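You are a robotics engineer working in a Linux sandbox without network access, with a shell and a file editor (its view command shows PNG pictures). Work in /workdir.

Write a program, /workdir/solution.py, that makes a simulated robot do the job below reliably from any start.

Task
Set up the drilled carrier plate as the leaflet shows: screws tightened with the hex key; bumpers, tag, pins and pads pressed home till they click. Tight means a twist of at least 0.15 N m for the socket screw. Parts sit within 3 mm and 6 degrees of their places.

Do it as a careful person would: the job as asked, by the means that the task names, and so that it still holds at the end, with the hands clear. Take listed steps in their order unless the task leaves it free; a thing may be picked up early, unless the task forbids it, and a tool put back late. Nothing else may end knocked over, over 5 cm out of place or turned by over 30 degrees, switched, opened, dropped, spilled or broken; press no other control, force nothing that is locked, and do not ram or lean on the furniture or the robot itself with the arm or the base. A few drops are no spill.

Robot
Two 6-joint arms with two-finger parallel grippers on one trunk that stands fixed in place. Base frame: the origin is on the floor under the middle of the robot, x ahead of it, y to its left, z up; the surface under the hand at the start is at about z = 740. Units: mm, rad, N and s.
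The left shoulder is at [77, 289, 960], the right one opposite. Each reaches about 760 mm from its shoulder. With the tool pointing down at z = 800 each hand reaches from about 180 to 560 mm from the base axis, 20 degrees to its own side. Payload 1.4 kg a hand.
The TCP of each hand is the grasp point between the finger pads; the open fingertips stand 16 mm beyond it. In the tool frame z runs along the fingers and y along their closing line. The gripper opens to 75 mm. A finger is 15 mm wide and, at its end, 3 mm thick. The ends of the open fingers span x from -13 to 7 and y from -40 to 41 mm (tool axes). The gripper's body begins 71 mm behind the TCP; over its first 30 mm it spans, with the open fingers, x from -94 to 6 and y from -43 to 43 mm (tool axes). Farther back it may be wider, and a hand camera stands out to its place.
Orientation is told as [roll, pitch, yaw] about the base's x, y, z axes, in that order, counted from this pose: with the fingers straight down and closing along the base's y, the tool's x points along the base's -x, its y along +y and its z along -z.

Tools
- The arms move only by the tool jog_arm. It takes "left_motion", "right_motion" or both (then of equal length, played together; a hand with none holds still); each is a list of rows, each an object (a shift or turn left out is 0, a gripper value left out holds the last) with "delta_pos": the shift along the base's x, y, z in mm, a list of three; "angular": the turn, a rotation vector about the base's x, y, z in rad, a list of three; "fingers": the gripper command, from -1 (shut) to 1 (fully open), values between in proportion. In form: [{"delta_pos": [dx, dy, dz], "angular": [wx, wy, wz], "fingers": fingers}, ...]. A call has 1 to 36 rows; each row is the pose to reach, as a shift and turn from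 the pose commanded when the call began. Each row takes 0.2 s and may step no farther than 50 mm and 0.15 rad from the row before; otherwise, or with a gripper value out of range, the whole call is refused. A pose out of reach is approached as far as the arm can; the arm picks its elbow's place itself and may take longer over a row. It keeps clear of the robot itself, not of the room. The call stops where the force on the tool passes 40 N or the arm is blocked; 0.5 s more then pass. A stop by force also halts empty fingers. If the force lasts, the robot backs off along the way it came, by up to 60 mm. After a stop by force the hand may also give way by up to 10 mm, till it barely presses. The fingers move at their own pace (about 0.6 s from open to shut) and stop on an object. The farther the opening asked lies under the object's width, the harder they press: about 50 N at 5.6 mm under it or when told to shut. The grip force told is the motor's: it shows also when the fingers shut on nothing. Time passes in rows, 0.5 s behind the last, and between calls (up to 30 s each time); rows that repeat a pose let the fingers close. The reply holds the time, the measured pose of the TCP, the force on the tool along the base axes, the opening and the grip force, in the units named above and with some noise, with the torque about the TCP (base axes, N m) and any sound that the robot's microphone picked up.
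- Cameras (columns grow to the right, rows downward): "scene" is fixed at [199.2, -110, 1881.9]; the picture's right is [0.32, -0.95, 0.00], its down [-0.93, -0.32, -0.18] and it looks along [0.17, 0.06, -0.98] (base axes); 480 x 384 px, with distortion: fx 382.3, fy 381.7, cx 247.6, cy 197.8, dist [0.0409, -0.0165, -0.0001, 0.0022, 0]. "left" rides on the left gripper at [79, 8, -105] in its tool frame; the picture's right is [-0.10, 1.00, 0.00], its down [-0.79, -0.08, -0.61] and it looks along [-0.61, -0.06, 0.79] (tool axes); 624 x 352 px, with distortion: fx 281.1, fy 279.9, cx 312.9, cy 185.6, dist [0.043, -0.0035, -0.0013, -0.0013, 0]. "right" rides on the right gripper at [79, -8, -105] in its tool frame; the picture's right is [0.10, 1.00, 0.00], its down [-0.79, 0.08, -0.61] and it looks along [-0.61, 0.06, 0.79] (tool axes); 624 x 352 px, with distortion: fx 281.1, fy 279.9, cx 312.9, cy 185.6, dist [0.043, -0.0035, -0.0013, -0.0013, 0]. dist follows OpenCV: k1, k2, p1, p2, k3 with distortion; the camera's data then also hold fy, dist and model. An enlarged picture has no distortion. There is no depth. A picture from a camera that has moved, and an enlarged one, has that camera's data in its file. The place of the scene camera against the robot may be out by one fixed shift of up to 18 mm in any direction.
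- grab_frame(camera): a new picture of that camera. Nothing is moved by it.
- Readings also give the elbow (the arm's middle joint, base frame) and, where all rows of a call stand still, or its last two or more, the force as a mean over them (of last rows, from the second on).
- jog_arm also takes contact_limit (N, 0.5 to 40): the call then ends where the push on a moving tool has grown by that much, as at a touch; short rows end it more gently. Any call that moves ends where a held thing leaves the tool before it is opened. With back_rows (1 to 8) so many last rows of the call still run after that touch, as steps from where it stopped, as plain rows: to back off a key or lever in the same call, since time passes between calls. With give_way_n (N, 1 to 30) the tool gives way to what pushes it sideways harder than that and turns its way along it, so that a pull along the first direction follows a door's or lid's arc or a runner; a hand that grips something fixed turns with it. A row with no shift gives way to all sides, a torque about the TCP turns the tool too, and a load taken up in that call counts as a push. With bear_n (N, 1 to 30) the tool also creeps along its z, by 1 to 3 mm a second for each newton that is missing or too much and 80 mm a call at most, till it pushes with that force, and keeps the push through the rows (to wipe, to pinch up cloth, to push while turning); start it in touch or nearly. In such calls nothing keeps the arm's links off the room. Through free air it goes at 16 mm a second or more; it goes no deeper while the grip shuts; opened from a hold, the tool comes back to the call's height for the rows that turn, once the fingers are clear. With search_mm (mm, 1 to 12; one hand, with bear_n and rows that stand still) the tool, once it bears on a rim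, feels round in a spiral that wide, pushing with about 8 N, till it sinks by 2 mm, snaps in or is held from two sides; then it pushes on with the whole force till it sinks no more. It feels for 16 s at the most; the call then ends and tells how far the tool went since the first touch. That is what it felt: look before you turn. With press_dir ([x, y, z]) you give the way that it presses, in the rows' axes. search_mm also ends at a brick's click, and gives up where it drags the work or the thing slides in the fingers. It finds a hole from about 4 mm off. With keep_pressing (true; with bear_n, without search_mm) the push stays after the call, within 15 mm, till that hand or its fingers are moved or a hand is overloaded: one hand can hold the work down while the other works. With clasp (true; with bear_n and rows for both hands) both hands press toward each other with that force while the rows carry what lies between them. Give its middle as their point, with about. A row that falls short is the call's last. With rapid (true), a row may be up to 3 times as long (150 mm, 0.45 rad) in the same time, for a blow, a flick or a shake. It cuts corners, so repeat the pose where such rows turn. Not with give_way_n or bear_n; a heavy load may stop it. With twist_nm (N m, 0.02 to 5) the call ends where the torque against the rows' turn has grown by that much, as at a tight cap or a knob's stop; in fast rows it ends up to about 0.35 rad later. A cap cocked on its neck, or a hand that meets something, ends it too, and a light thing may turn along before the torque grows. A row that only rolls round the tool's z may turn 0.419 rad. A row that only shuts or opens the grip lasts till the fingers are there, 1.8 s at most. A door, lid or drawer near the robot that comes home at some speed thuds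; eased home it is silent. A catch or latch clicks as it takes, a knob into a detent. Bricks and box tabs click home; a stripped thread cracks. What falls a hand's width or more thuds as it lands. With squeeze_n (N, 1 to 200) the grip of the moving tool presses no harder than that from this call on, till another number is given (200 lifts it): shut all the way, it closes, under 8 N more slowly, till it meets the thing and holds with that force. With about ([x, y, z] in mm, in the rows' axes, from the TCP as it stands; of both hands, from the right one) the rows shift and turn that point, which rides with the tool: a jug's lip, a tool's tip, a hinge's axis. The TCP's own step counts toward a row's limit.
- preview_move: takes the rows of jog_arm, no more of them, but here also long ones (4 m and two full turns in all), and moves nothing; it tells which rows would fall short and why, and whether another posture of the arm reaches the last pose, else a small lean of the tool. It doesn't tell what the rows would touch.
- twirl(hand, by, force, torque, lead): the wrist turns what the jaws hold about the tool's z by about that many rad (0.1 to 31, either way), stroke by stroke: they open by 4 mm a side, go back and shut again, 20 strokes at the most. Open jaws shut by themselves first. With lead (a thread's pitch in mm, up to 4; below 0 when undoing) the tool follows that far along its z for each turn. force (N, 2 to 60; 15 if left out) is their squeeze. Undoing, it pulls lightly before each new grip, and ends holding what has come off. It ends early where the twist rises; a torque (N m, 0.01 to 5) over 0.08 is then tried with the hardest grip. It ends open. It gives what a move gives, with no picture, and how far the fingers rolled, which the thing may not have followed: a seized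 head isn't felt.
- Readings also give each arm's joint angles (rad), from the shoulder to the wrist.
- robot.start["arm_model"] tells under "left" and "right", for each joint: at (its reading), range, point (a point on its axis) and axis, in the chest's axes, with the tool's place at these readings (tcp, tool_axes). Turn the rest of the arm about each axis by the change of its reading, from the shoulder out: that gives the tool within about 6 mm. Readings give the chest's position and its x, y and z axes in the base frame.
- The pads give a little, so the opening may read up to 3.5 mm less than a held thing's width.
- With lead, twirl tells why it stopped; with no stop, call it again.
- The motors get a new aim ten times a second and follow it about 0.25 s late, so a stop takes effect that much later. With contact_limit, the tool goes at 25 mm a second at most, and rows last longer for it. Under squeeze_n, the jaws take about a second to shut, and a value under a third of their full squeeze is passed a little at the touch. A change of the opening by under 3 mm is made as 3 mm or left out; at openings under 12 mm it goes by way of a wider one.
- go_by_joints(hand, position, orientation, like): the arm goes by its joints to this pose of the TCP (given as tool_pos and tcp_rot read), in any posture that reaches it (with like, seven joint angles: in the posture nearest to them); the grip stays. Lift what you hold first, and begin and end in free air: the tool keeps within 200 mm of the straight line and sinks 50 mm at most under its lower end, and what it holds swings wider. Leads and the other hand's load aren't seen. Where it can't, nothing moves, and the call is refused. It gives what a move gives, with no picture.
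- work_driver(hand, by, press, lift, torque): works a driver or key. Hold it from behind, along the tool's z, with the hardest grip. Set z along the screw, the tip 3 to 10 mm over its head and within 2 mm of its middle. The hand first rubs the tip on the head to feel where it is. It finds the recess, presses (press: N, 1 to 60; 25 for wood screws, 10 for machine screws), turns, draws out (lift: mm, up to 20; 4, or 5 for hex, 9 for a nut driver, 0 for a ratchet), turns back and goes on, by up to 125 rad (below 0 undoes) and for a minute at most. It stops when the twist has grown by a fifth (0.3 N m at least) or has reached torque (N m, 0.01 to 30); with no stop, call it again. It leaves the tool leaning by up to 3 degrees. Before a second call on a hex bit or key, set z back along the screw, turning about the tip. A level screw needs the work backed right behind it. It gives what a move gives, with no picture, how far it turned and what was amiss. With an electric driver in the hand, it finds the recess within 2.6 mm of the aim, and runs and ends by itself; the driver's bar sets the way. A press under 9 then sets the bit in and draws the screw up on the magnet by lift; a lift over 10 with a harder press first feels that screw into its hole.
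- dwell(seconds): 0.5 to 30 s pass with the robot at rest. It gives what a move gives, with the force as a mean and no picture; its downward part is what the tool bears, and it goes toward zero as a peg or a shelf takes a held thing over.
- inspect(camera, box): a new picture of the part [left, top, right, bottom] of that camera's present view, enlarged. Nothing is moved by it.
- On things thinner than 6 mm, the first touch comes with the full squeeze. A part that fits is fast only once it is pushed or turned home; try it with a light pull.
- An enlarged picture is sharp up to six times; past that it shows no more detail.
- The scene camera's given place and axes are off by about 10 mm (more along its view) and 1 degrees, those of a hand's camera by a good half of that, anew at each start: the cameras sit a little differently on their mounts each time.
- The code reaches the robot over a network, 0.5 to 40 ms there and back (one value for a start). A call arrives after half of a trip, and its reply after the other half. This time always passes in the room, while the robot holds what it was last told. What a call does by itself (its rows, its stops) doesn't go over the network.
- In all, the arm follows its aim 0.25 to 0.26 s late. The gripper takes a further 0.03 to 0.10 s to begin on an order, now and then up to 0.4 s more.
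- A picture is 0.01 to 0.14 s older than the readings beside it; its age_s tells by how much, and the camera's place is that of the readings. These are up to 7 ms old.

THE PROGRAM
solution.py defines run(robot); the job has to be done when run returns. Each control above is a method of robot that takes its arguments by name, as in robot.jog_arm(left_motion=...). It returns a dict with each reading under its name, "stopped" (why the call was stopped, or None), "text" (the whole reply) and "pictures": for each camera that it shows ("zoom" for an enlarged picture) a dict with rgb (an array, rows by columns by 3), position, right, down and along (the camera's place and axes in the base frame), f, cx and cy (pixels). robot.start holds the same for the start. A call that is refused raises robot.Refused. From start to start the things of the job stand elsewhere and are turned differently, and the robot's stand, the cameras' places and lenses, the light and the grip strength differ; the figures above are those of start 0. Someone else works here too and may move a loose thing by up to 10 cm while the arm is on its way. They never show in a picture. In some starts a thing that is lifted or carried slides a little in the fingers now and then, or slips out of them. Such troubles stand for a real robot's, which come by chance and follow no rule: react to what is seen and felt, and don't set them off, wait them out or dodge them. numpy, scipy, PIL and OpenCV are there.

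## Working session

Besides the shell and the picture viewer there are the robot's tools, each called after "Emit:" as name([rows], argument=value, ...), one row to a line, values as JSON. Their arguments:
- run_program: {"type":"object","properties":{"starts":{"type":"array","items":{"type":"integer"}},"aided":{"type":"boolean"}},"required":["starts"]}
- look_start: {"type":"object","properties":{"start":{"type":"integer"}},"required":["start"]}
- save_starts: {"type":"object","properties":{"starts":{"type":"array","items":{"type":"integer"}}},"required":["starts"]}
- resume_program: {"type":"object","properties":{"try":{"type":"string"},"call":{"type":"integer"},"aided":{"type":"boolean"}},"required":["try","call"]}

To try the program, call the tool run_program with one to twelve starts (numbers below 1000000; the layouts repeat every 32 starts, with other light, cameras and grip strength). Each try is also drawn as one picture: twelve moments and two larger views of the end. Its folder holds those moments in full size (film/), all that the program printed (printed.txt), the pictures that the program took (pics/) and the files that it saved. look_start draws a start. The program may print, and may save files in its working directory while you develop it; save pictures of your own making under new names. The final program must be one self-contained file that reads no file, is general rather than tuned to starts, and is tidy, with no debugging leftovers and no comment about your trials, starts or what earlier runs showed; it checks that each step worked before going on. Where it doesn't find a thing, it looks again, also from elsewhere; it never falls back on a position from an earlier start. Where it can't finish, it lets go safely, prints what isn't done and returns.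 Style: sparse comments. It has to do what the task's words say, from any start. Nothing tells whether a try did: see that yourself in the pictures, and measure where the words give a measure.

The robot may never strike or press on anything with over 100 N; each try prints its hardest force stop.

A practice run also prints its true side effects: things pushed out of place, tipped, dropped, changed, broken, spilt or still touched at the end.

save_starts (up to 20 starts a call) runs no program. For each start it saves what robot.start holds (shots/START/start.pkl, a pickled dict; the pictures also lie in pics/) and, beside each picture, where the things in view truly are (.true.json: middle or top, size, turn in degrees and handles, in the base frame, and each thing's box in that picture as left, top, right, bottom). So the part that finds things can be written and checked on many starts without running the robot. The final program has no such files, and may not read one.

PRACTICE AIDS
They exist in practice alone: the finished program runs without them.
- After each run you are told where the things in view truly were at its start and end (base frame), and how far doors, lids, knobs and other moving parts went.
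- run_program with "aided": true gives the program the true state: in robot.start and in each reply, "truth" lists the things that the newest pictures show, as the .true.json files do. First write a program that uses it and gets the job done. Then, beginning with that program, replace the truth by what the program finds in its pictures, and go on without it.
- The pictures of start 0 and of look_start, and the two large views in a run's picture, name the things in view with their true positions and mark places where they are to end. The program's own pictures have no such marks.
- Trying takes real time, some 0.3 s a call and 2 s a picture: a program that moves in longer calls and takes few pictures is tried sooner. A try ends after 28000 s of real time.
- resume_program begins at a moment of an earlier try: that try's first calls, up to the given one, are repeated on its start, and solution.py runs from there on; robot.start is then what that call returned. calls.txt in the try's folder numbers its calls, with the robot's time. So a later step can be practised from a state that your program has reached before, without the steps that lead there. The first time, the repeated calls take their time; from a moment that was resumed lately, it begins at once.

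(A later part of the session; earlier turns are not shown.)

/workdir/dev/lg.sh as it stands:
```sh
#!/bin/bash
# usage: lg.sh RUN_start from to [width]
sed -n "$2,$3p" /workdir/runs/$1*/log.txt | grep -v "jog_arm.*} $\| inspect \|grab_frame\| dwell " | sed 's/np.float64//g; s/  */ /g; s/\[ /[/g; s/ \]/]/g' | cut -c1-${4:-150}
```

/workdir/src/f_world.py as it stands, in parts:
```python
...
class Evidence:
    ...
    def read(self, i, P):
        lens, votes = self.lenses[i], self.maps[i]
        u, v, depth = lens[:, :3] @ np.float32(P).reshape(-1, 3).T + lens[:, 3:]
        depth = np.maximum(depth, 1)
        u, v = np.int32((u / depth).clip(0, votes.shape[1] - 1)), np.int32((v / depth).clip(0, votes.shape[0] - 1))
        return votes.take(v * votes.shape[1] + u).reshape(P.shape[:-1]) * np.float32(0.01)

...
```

```bash
cd /workdir/dev; bash lg.sh 027_start65 664 860
```

```text
key left 45.0
[v65 examine]
examine hex key 0.74 0.81 169 [-1.23 0.46 -0.38]
[v66 examine]
examine hex key 0.58 0.46 201 [0.5 -0.14 0.63]
miss [0.14 -0.6 -0.01 -0.01 0.08 0.18]
closed 71.2 72 57.2 [0.08 0.96 -0.42 0.1 0.2 -0.18]
slid 0.5 238 0.49 241
held hex key 0.5 238 [-0.69 -0.01 0.68 -0.17 0.12 -0.03]
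[v67 held]
tighten [229.48 75.]
slid 0.56 274 0.56 312
held hex key 0.56 274 [0.16 0.08 -0.47 -0.13 2.33 0.01]
[v68 held]
plate 0.54 120 [-0.99 0.67 0.89 -0.09 0.03 0.23]
[v69 wide]
slid 0.56 313 0.56 307
held hex key 0.56 313 [0.06 0. -0. -0.02 0.45 0.]
[v70 held]
plate 0.55 141 [-0.72 -1.98 -0.65 -0.06 -0.06 -0.1]
[v71 wide]
hover [-1.25 -0.51 7.31] [0. 0. 0.]
settled [0.31 0.39 7.47]
touch [0.15 0.4 3.47]
turn 214.59 [-0.75 -0.17 3.45] [0. 0. 3.47] [0.05 0. 0.] [0.6 -1.5 3.7] 
turn 199.69 [-1.07 0.95 3.58] [-0.85 0.78 3.45] [0.07 0. 0.01] [1. -0.1 4.3] 
turn 184.79 [-1.38 0.63 3.47] [0.11 -1.3 3.58] [0.04 -0.04 0.04] [1.2 -0.1 3.4] 
turn 169.9 [-2.26 1.95 -1.21] [0.88 1.15 3.47] [0.02 0.04 0.06] [-0.2 -2.9 3.8] 
turn 155.79 [-2.16 2.32 -1.27] [-1.81 1.56 -1.21] [0. 0.09 0.04] [-0.9 0.3 4.6] 
turn 140.9 [-1.76 3.34 -1.19] [-1.73 1.86 -1.27] [0.01 -0.05 0.03] [-0.6 0.4 3.7] 
turn 126.0 [-1.12 3.68 -1.35] [-1.41 2.67 -1.19] [-0.06 -0.03 0.04] [-2. 0.5 3.7] 
turn 111.1 [-0.28 4.29 -1.04] [-0.89 2.94 -1.35] [0.07 -0.04 0.16] [-2. -0.6 3.] 
turn 101.41 [0.87 4.48 -1.1] [-0.22 3.43 -1.04] [0.1 -0.06 0.28] [-1.2 -1. 2.1] 
turn 97.0 [0.99 4.33 -0.99] [0.7 3.58 -1.1] [0.23 -0.09 0.36] [-2. -1.1 3.3] 
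turn 95.85 [1.22 4.15 -0.77] [0.79 3.46 -0.99] [0.12 0.11 0.11] [0.9 -1.7 5.4] 
turn 83.95 [2.06 4.04 -1.04] [0.98 3.32 -0.77] [0.31 -0.04 0.52] [-1. -3.1 2.3] 
turn 82.81 [2.08 4.1 -1.1] [1.65 3.23 -1.04] [0.32 -0.06 0.47] [-2.4 -1.3 3.5] 
turn 86.25 [1.88 3.46 -1.36] [1.67 3.28 1.4] [0.01 -0.02 0.01] [2.3 -0.8 -0.1] 
turn 86.39 [1.72 3.46 -1.17] [1.5 2.77 1.14] [0.04 -0.03 0.01] [1.5 -0.5 0.] 
turn 86.53 [1.85 3.47 -0.25] [1.37 2.77 1.33] [0.09 -0.07 -0.03] [-0.6 0.6 -1.4] 
turn 86.1 [6.68 -0.98 10.48] [1.48 2.78 2.25] [0.01 0. 0.02] [0.3 -1. -0.3] 
out [-1.26 0.9 10.32]
tighten [155. 110.]
slid 0.57 293 0.57 313
held hex key 0.57 293 [-0.03 -0.06 0.1 -0.05 -0.38 -0.02]
[v72 held]
plate 0.61 63 [-0.66 3.43 -0.74 0.1 0.18 0.24]
[v73 wide]
slid 0.58 275 0.58 313
held hex key 0.58 275 [-0.02 -0.01 0.03 -0.03 -0.08 0.01]
[v74 held]
plate 0.67 156 [-1.31 -1.01 0.31 -0.03 -0.06 0.03]
[v75 wide]
hover [-0.29 -1.01 5.07] [0. 0. 0.]
settled [1.61 0.28 7.08]
touch [-0.72 -0.08 4.39]
turn 140.1 [-0.81 -1.28 2.01] [0. 0. 4.39] [-0.05 -0.07 0.01] [1.1 -0.8 3.8] 
turn 125.21 [-0.69 -0.68 2.12] [-0.65 -1.03 2.01] [-0.05 -0.06 0.05] [-0.9 1.4 2.3] 
turn 110.66 [0.1 -0.63 -1.64] [-0.55 -0.55 2.12] [-0.02 -0.06 0.05] [-1.8 1.2 2.2] 
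turn 107.8 [0.18 -0.58 -1.46] [0.08 -0.5 -1.64] [-0.02 -0.01 0.07] [-1.5 0.7 3.8] 
turn 108.8 [-0.29 -0.65 -0.53] [0.14 -0.46 1.04] [-0.02 -0.01 -0.04] [-1.7 1.9 -0.7] 
turn 108.23 [3.04 -4.17 9.94] [-0.23 -0.52 1.97] [0.05 0.06 0.05] [2.2 -3.2 0.7] 
out [-1.36 0.23 7.32]
slid 0.58 274 0.58 313
held hex key 0.58 274 [-0. -0. 0.06 -0.01 -0. -0.01]
[v76 held]
plate 0.67 134 [-1.08 -1.22 -0.12 -0.02 0.08 -0.01]
[v77 wide]
hover [0.23 -1.06 8.96] [0. 0. 0.]
settled [0.84 0.1 4.96]
touch [0.03 0.01 3.06]
turn 140.1 [0.1 0.25 1.44] [0. 0. 3.06] [-0.14 -0.13 0.02] [-0.6 0. -0.2] 
turn 125.21 [0.31 0.14 -1.21] [-0.85 0.78 1.44] [-0.18 -0.12 0.04] [-1.5 1.2 1.3] 
turn 110.31 [1.21 0.22 -1.31] [0.25 0.11 -1.21] [-0.06 -0.04 0.08] [-1.6 1.5 3.5] 
turn 107.44 [0.97 0.36 -1.4] [0.97 0.18 -1.31] [-0.01 -0.04 0.03] [-1.5 1. 3.] 
turn 107.87 [0.88 0.34 -1.7] [0.78 0.29 1.1] [-0.06 0.03 -0.05] [-0.1 1.4 -1.5] 
turn 107.16 [0.98 0.28 0.16] [0.7 0.27 0.8] [0.05 0. 0.03] [-1.5 1.1 -0.3] 
turn 107.59 [8.7 -7.64 17.68] [0.79 0.22 2.66] [0.01 0.03 0.06] [0.5 -0.8 0.] 
out [-0.77 1.58 7.84]
slid 0.58 274 0.58 311
held hex key 0.58 274 [0.01 -0.01 0.06 -0.01 0.01 -0.01]
[v78 held]
plate 0.64 135 [-0.34 0.05 0.15 0.02 0.02 0.03]
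[v79 wide]
hover [-0.24 0.07 8.2] [0. 0. 0.]
settled [-0.24 0.07 8.2]
touch [-1.64 0.17 2.97]
turn 140.46 [1. -0.24 1.81] [0. 0. 2.97] [0.01 -0.02 0.02] [0.8 -1. 3.4] 
turn 125.56 [1.17 -0.14 1.45] [-0.85 0.78 1.81] [-0.08 -0.04 0.02] [-0.5 1.2 3.] 
turn 110.66 [1.09 -0.07 -1.82] [0.11 -1.3 1.45] [-0.06 -0.08 0.03] [-1. 0.3 2.4] 
turn 107.8 [1.76 -0.14 -0.83] [0.87 -0.05 -1.82] [0.05 0.08 0.05] [4.7 -6. 3.6] 
turn 108.51 [1.12 -0.69 1.39] [1.4 -0.11 1.67] [-0.01 -0.02 -0.03] [-0.8 0.5 -1.4] 
turn 108.08 [4.37 -5.22 10.88] [0.89 -0.55 3.89] [0.01 -0.02 -0.01] [0.3 0.3 -1.] 
out [0.01 1.61 8.63]
held hex key 0.58 313 [0.01 -0. -0.02 -0.02 0.1 -0.]
[v80 held]
plate 0.68 174 [-0.32 0.29 -0.37 -0.04 0.05 0.01]
[v81 wide]
hover [1.38 1.02 4.] [0. 0. 0.]
settled [0.22 -0.42 6.2]
touch [-0.2 -0.6 4.46]
turn 140.1 [1.24 -0.68 2.1] [0. 0. 4.46] [-0.07 -0.04 0.07] [1.8 -2.3 4.] 
turn 126.44 [1.5 -0.46 2.] [0.99 -0.54 2.1] [-0.06 -0.07 0.07] [-0.8 0.5 3.2] 
```

```bash
cd /workdir/dev; export OMP_NUM_THREADS=1 OPENBLAS_NUM_THREADS=1; cat show.py; python show.py 027_start67 64 65 66 68 69 70 c2
```

```text
from harness import *
"show.py RUN_start idx... [RUN_start idx...] [xSCALE] [gGAMMA] [cCOLS] [raw]"
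opt=lambda c,d:next((float(a[1:]) for a in sys.argv[1:] if a[0]==c and a[1:2].isdigit()),d)
ims=[];groups=[]
for a in sys.argv[1:]:
    if '_start' in a: groups.append((a,[]))
    elif not(a[0] in 'xgc' and a[1:2].isdigit()) and a!='raw': groups[-1][1].append(a)
for run,sel in groups:
    for i,v in enumerate(kept(run)):
        if sel and str(i) not in sel and v.info[0] not in sel and v.info[1] not in sel: continue
        items=[(KINDS[v.info[1]].shape,v.info[2])] if v.info[1] in KINDS and 'raw' not in sys.argv else []
        im=np.ascontiguousarray((255*(v.rgb/255.)**opt('g',.7)).astype('u1'))
        im=draw(v,v.pose,items,1,[(v.hand,v.tool,.5)],im=im);cv2.putText(im,f'{run[9:]}:{i} {v.info[0]}',(5,20),0,.6,(255,255,0));ims.append(im)
sheet(ims,int(opt('c',4 if len(ims)>9 else 3 if len(ims)>4 else 2)),opt('x',.6 if len(ims)>9 else .8))
```

View /workdir/v/a.png

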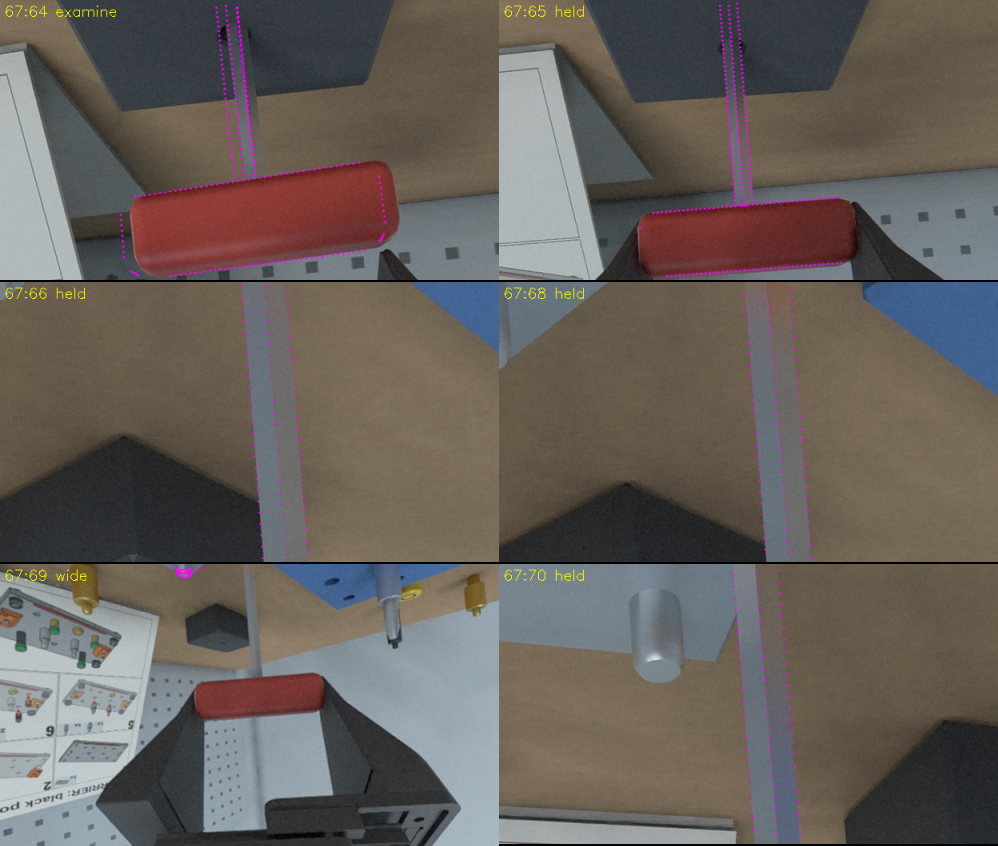

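```bash
cd /workdir/dev; cat > keysum.py <<'E'
import sys,re,glob
for f in sorted(glob.glob(f'/workdir/runs/{sys.argv[1]}*/log.txt')):
    L=open(f).read().split('\n');i=next((i for i,l in enumerate(L) if l.startswith('key ')),None)
    if i is None: continue
    print('==',f.split('/')[3]);cur=[];n=0
    def nums(l): return [float(x) for x in re.findall(r'-?\d+\.?\d*',l)]
    for l in L[i:]:
        if l.startswith('CK screws'): break
        if l.startswith(('key ','tighten','trouble')): print('  ',l[:70].strip(),end=' |');n=0
        if l.startswith('held hex'): x=nums(l);held=f"lean{x[6]:+.1f}"
        if l.startswith('plate '): x=nums(l);pl=f"pl{x[0]:.2f}/{x[1]:.0f}"
        if l.startswith('turn '): cur.append(nums(l))
        if l.startswith('out ') and cur:
            n+=1;down=[c for c in cur if c[1:] and c[3]<1.2]
            if n<=int(sys.argv[2]): print(f"\n      {held} {pl} n{len(cur)} {cur[0][0]:.0f}>{min(c[0] for c in cur):.0f} in@{down[0][0] if down else 999:.0f} xy0 {cur[0][1]:.1f},{cur[0][2]:.1f} zmin {min(c[3] for c in cur):.1f} rmax {max((c[1]**2+c[2]**2)**.5 for c in (down or cur)):.1f} T {max(c[9] for c in cur):.2f}",end='')
            cur=[]
    print()
E
python keysum.py 027 3 | grep -v "^$" | awk '/start65|start67/{skip=1} /start68|start73/{skip=0} !skip' | cut -c1-230
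```

```text
== 027_start68
   key left 38.97 |   tighten [231.98  65.  ] |
      lean+0.1 pl0.69/302 n9 217>127 in@999 xy0 0.6,-0.9 zmin 2.7 rmax 5.3 T 0.04
      lean+0.1 pl0.68/325 n9 217>128 in@999 xy0 -0.5,-1.5 zmin 2.4 rmax 6.2 T 0.04
      lean+0.1 pl0.68/323 n9 217>128 in@999 xy0 0.0,-1.1 zmin 2.6 rmax 4.4 T 0.03   tighten [180.  85.] |
      lean-0.1 pl0.74/307 n12 165>82 in@165 xy0 0.5,-1.2 zmin -1.6 rmax 2.4 T 0.28
      lean+0.1 pl0.68/228 n8 136>85 in@91 xy0 1.0,-3.0 zmin -0.3 rmax 1.7 T 0.05
      lean+0.1 pl0.67/243 n5 136>135 in@136 xy0 1.3,-1.2 zmin -1.8 rmax 1.9 T 0.35
== 027_start73
   key left 17.96 |   tighten [234.48  55.  ] |
      lean+1.4 pl0.69/818 n6 220>175 in@999 xy0 -1.5,1.5 zmin 3.3 rmax 4.6 T 0.01
      lean+1.5 pl0.69/808 n8 220>145 in@999 xy0 -0.9,0.9 zmin 3.0 rmax 4.1 T 0.04
      lean+0.3 pl0.67/811 n6 220>175 in@999 xy0 -0.6,1.8 zmin 3.1 rmax 4.1 T 0.04   tighten [195.  60.] |
      lean-0.2 pl0.70/1125 n9 180>92 in@999 xy0 -0.0,-0.1 zmin 2.5 rmax 3.6 T 0.06
      lean-2.7 pl0.69/1148 n9 180>158 in@180 xy0 1.4,0.0 zmin -2.2 rmax 1.6 T 0.36   trouble the hex key is not where it was |   trouble the hex key does not go in at the key block |   trouble the hex key is not where it was |   t
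== 027_start74
   key left 9.94 |   trouble the hex key is not where it was |   key left 9.99 |   trouble the hex key is not where it was |   key left 10.0 |   trouble the hex key is not where it was |   key left 10.0 |   tighten [246.98  60.  ]
      lean-0.0 pl0.65/896 n14 232>142 in@202 xy0 0.4,0.7 zmin -0.7 rmax 1.0 T 0.34   tighten [214.48  30.  ] |
      lean-0.0 pl0.72/1194 n19 200>33 in@170 xy0 0.9,0.4 zmin 0.4 rmax 0.8 T 0.40
== 027_start75
   key left 45.0 |   tighten [241.98  90.  ] |
      lean+0.4 pl0.63/80 n14 227>110 in@138 xy0 -0.2,-0.7 zmin -0.5 rmax 3.5 T 0.37   tighten [185. 100.] |
      lean+0.0 pl0.67/322 n9 170>126 in@155 xy0 -3.0,-2.5 zmin -2.5 rmax 5.0 T 0.37
== 027_start78
   key left 38.97 |   tighten [  59.48 -105.  ] |
      lean-0.1 pl0.65/217 n14 45>-67 in@-43 xy0 -0.6,-0.3 zmin -2.1 rmax 4.2 T 0.31   tighten [ 10. -95.] |
      lean-0.0 pl0.66/646 n9 -5>-94 in@999 xy0 -0.0,-2.9 zmin 2.9 rmax 5.9 T 0.05
      lean-0.3 pl0.61/582 n12 -5>-98 in@-63 xy0 -0.7,0.3 zmin -2.2 rmax 3.0 T 0.40
== 027_start80
   key left 39.01 |   trouble the hex key is not where it was |   key left 38.99 |   tighten [246.98  85.  ] |
      lean+0.1 pl0.66/476 n14 232>104 in@202 xy0 0.6,0.5 zmin -1.6 rmax 1.8 T 0.34   tighten [210.  90.] |
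      lean-0.1 pl0.61/886 n9 195>107 in@999 xy0 -1.0,-2.3 zmin 2.5 rmax 3.7 T 0.06
      lean+0.0 pl0.62/884 n9 195>106 in@999 xy0 -0.4,-1.2 zmin 2.4 rmax 4.3 T 0.04
      lean+0.0 pl0.60/884 n8 195>106 in@999 xy0 1.3,-1.5 zmin 2.9 rmax 3.0 T 0.04   trouble the key does not get the right screw tight |   tighten [210.  90.] |
      lean-0.1 pl0.62/847 n12 195>97 in@122 xy0 0.7,-0.5 zmin -2.1 rmax 1.6 T 0.34
== 027_start85
   key left 39.0 |   tighten [239.48  80.  ] |
      lean+0.1 pl0.70/467 n17 225>98 in@136 xy0 -0.6,-1.0 zmin -2.0 rmax 2.5 T 0.45   tighten [185.  95.] |
      lean+0.0 pl0.66/690 n11 170>94 in@170 xy0 0.8,-1.1 zmin -1.5 rmax 2.7 T 0.18
      lean+0.1 pl0.64/458 n10 147>138 in@147 xy0 0.8,-1.2 zmin -1.6 rmax 1.9 T 0.44
== 027_start90
   key left 39.0 |   tighten [239.48  75.  ] |
      lean+0.2 pl0.69/162 n9 225>139 in@999 xy0 0.1,-1.2 zmin 3.5 rmax 4.2 T 0.08
      lean+0.0 pl0.63/134 n6 225>180 in@999 xy0 -1.7,0.3 zmin 3.6 rmax 4.5 T 0.04
      lean+0.1 pl0.67/170 n5 225>195 in@999 xy0 -2.0,0.4 zmin 3.4 rmax 5.4 T 0.06   trouble the key does not get the left screw tight |   tighten [239.48  75.  ] |   trouble the left screw is not seen |   tighten [239.48  75.  ] |
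      lean-0.2 pl0.62/124 n6 225>181 in@999 xy0 -0.5,-0.4 zmin 2.5 rmax 4.8 T 0.06
      lean-0.2 pl0.57/96 n5 225>195 in@999 xy0 -2.0,-0.4 zmin 3.3 rmax 4.0 T 0.04
      lean+0.3 pl0.63/113 n5 225>195 in@999 xy0 -1.9,-0.1 zmin 3.2 rmax 4.7 T 0.06   trouble the key does not get the left screw tight |   tighten [239.48  75.  ] |
      lean+0.1 pl0.60/107 n7 225>165 in@999 xy0 -0.9,0.1 zmin 2.5 rmax 5.1 T 0.05
      lean+0.2 pl0.60/112 n7 225>165 in@999 xy0 -1.0,-0.4 zmin 3.0 rmax 5.3 T 0.07
      lean+0.0 pl0.55/70 n5 225>195 in@999 xy0 -2.3,-0.1 zmin 3.1 rmax 5.8 T 0.04   trouble the key does not get the left screw tight |   trouble the hex key is not where it was |   trouble no hex key can be brought to its place |
== 027_start92
   key left 38.97 |   tighten [231.98  65.  ] |
      lean-1.0 pl0.65/297 n9 217>132 in@999 xy0 -1.1,-0.1 zmin 3.3 rmax 5.1 T 0.11
      lean-2.3 pl0.67/359 n9 217>158 in@188 xy0 -0.7,1.1 zmin -1.3 rmax 1.2 T 0.33   tighten [180.  80.] |
      lean-0.0 pl0.66/604 n9 165>80 in@136 xy0 -0.8,-0.8 zmin -2.3 rmax 1.5 T 0.08
      lean-1.0 pl0.63/314 n7 131>80 in@999 xy0 -0.4,-2.1 zmin 2.6 rmax 5.9 T 0.03
      lean+0.1 pl0.66/576 n8 165>80 in@999 xy0 -0.1,-1.2 zmin 2.9 rmax 4.0 T 0.10
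== 027_start94
   key left 32.98 |   tighten [  56.98 -115.  ] |
      lean-0.1 pl0.64/179 n9 42>-46 in@999 xy0 -1.2,-0.1 zmin 3.0 rmax 4.1 T 0.06
      lean+0.0 pl0.64/173 n5 42>12 in@999 xy0 -1.8,0.0 zmin 3.0 rmax 4.2 T 0.04
      lean-0.0 pl0.66/196 n6 42>-2 in@999 xy0 -1.6,-0.7 zmin 2.4 rmax 4.4 T 0.07   trouble the key does not get the left screw tight |   tighten [  56.98 -110.  ] |
      lean-0.1 pl0.67/167 n7 42>-16 in@999 xy0 -0.9,-0.8 zmin 2.6 rmax 4.4 T 0.06
      lean-0.0 pl0.66/149 n6 42>-3 in@999 xy0 -1.9,0.8 zmin 2.1 rmax 4.7 T 0.05
      lean+0.1 pl0.63/179 n9 42>-47 in@999 xy0 -1.3,-0.9 zmin 1.6 rmax 4.2 T 0.04   tighten [  15. -100.] |
      lean+0.1 pl0.64/511 n8 0>-88 in@999 xy0 1.1,-0.9 zmin 2.5 rmax 5.0 T 0.07
      lean+0.1 pl0.65/513 n10 0>-100 in@999 xy0 -0.8,-0.0 zmin 2.3 rmax 4.6 T 0.06
      lean-0.0 pl0.65/120 n6 -49>-100 in@999 xy0 2.4,-0.4 zmin 3.6 rmax 4.9 T 0.04
```

```bash
cd /workdir/dev; export OMP_NUM_THREADS=1 OPENBLAS_NUM_THREADS=1; bash lg.sh 027_start73 658 790 110 | grep -v "^slid"; python show.py 027_start73 68 70 72 74 027_start74 81 83 c2 x1
```

```text
key left 17.96
[v64 examine]
examine hex key 0.65 0.88 199 [-0.9 1.37 0.16]
[v65 examine]
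examine hex key 0.73 0.88 193 [-0.1 0.08 0.29]
miss [0.05 0.56 0.29 -0.07 -0.08 -0.19]
closed 71.0 72 53.7 [-0.26 -0.45 -0.57 0.08 -0.04 0.33]
held hex key 0.58 246 [0.07 -0.04 -0.9 0.83 0.82 -0.24]
[v66 held]
tighten [234.48 55.]
held hex key 0.51 350 [-0.3 0.01 0.25 0.02 0.37 0.05]
[v67 held]
plate 0.68 850 [0.45 -0.84 0.48 0.47 -0.42 -0.21]
[v68 wide]
held hex key 0.55 351 [-0.01 0.03 -0.01 0.02 1.45 0.02]
[v69 held]
plate 0.69 818 [-0.32 0.12 0.24 0.04 -0.02 -0.01]
[v70 wide]
hover [2.43 0.02 6.49] [0. 0. 0.]
settled [-0.3 1.62 8.21]
touch [0.24 -0.93 3.3]
turn 219.59 [-1.47 1.47 3.3] [0. 0. 3.3] [0.02 0.02 -0.03] [0.9 -0.8 4.] 
turn 204.69 [-2.47 1.66 3.63] [-0.85 0.78 3.3] [0.03 -0.03 0.] [0. -0.7 3.4] 
turn 189.79 [-3.31 1.93 3.27] [0.11 -1.3 3.63] [0.06 0.01 -0.01] [-0.2 -0.2 2.1] 
turn 174.9 [-3.22 3.33 3.35] [0.88 1.15 3.27] [0.04 0.05 0.01] [-1. -0.5 5.5] 
turn 175.04 [-3.25 2.93 4.26] [-2.58 2.66 5.85] [0.01 -0.01 0.] [0.1 -0.1 -1.1] 
turn 175.04 [-0.41 1.65 8.46] [-2.6 2.34 6.76] [0.03 0.01 -0.03] [0.1 -0.2 -1.4] 
out [1.29 -0.02 13.]
held hex key 0.53 352 [-0.02 0.01 0. -0.06 1.46 0.03]
[v71 held]
plate 0.69 808 [0.14 0.12 0.01 0.04 0.03 -0.02]
[v72 wide]
hover [3.02 0. 7.18] [0. 0. 0.]
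settled [-0.2 -0.06 8.19]
touch [-0.12 -0.68 3.31]
turn 219.59 [-0.87 0.86 3.32] [0. 0. 3.31] [0.06 -0.02 0.04] [0.5 -1.5 3.9] 
turn 204.69 [-0.88 1.29 3.05] [-0.85 0.78 3.32] [0.01 -0.03 -0.01] [1. -0.6 2.9] 
turn 189.79 [-1.23 2.17 2.97] [0.11 -1.3 3.05] [0.08 0.01 0.02] [0.6 0. 3.3] 
turn 174.9 [-1.53 2.61 2.97] [0.88 1.15 2.97] [0.03 -0.03 0.04] [0.1 -0.3 3.5] 
turn 160.0 [-1.62 3.16 3.07] [-1.58 -0.28 2.97] [0.08 -0.02 -0.01] [0.1 -0.7 3.1] 
turn 145.1 [-0.61 3.98 2.95] [1.48 -0.94 3.07] [0.02 0.01 0.02] [-0.2 0.5 5.8] 
turn 145.39 [-0.47 3.87 4.29] [-0.48 3.18 5.45] [0.01 -0.02 -0.03] [1. 0.3 -1.] 
turn 144.96 [2.44 3.27 7.62] [-0.38 3.09 6.79] [0.02 -0.01 -0.01] [0.3 -0.1 -0.3] 
out [1.09 -0.21 11.35]
held hex key 0.5 350 [-0.01 -0.02 0.02 -0.1 0.31 -0.01]
[v73 held]
plate 0.67 811 [0.16 0.34 -0.13 0.08 -0.04 0.04]
[v74 wide]
hover [2.21 0.46 6.05] [0. 0. 0.]
settled [-0.42 -0.32 6.52]
touch [-0.66 -0.56 3.54]
turn 219.59 [-0.57 1.8 3.28] [0. 0. 3.54] [0.08 0.02 0.03] [0.3 -1.4 2.9] 
turn 204.69 [-1.39 2.33 3.18] [-0.85 0.78 3.28] [0. 0.01 0.02] [1.3 -0.6 5.5] 
turn 189.79 [-1.75 2.63 3.11] [0.11 -1.3 3.18] [0.04 0.03 0.04] [0.1 0.2 5.] 
turn 174.9 [-1.53 3.8 3.42] [0.88 1.15 3.11] [0.06 0. 0.01] [-0.8 -0.6 4.6] 
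turn 175.04 [-0.86 3.13 3.69] [-1.23 3.04 5.92] [0. -0.01 -0.01] [1.4 -0.1 -1.3] 
turn 174.9 [2.54 1.51 7.73] [-0.69 2.5 6.19] [0.05 -0.01 0.03] [0.8 -1.3 -0.3] 
out [-0.01 -2.01 10.56]
held hex key 0.5 351 [0.03 0.03 -0.03 0.03 0.93 0.01]
[v75 held]
plate 0.68 799 [-0.28 -0.35 0.17 0.05 -0.02 -0.04]
[v76 wide]
hover [2.47 -0.17 6.39] [0. 0. 0.]
```

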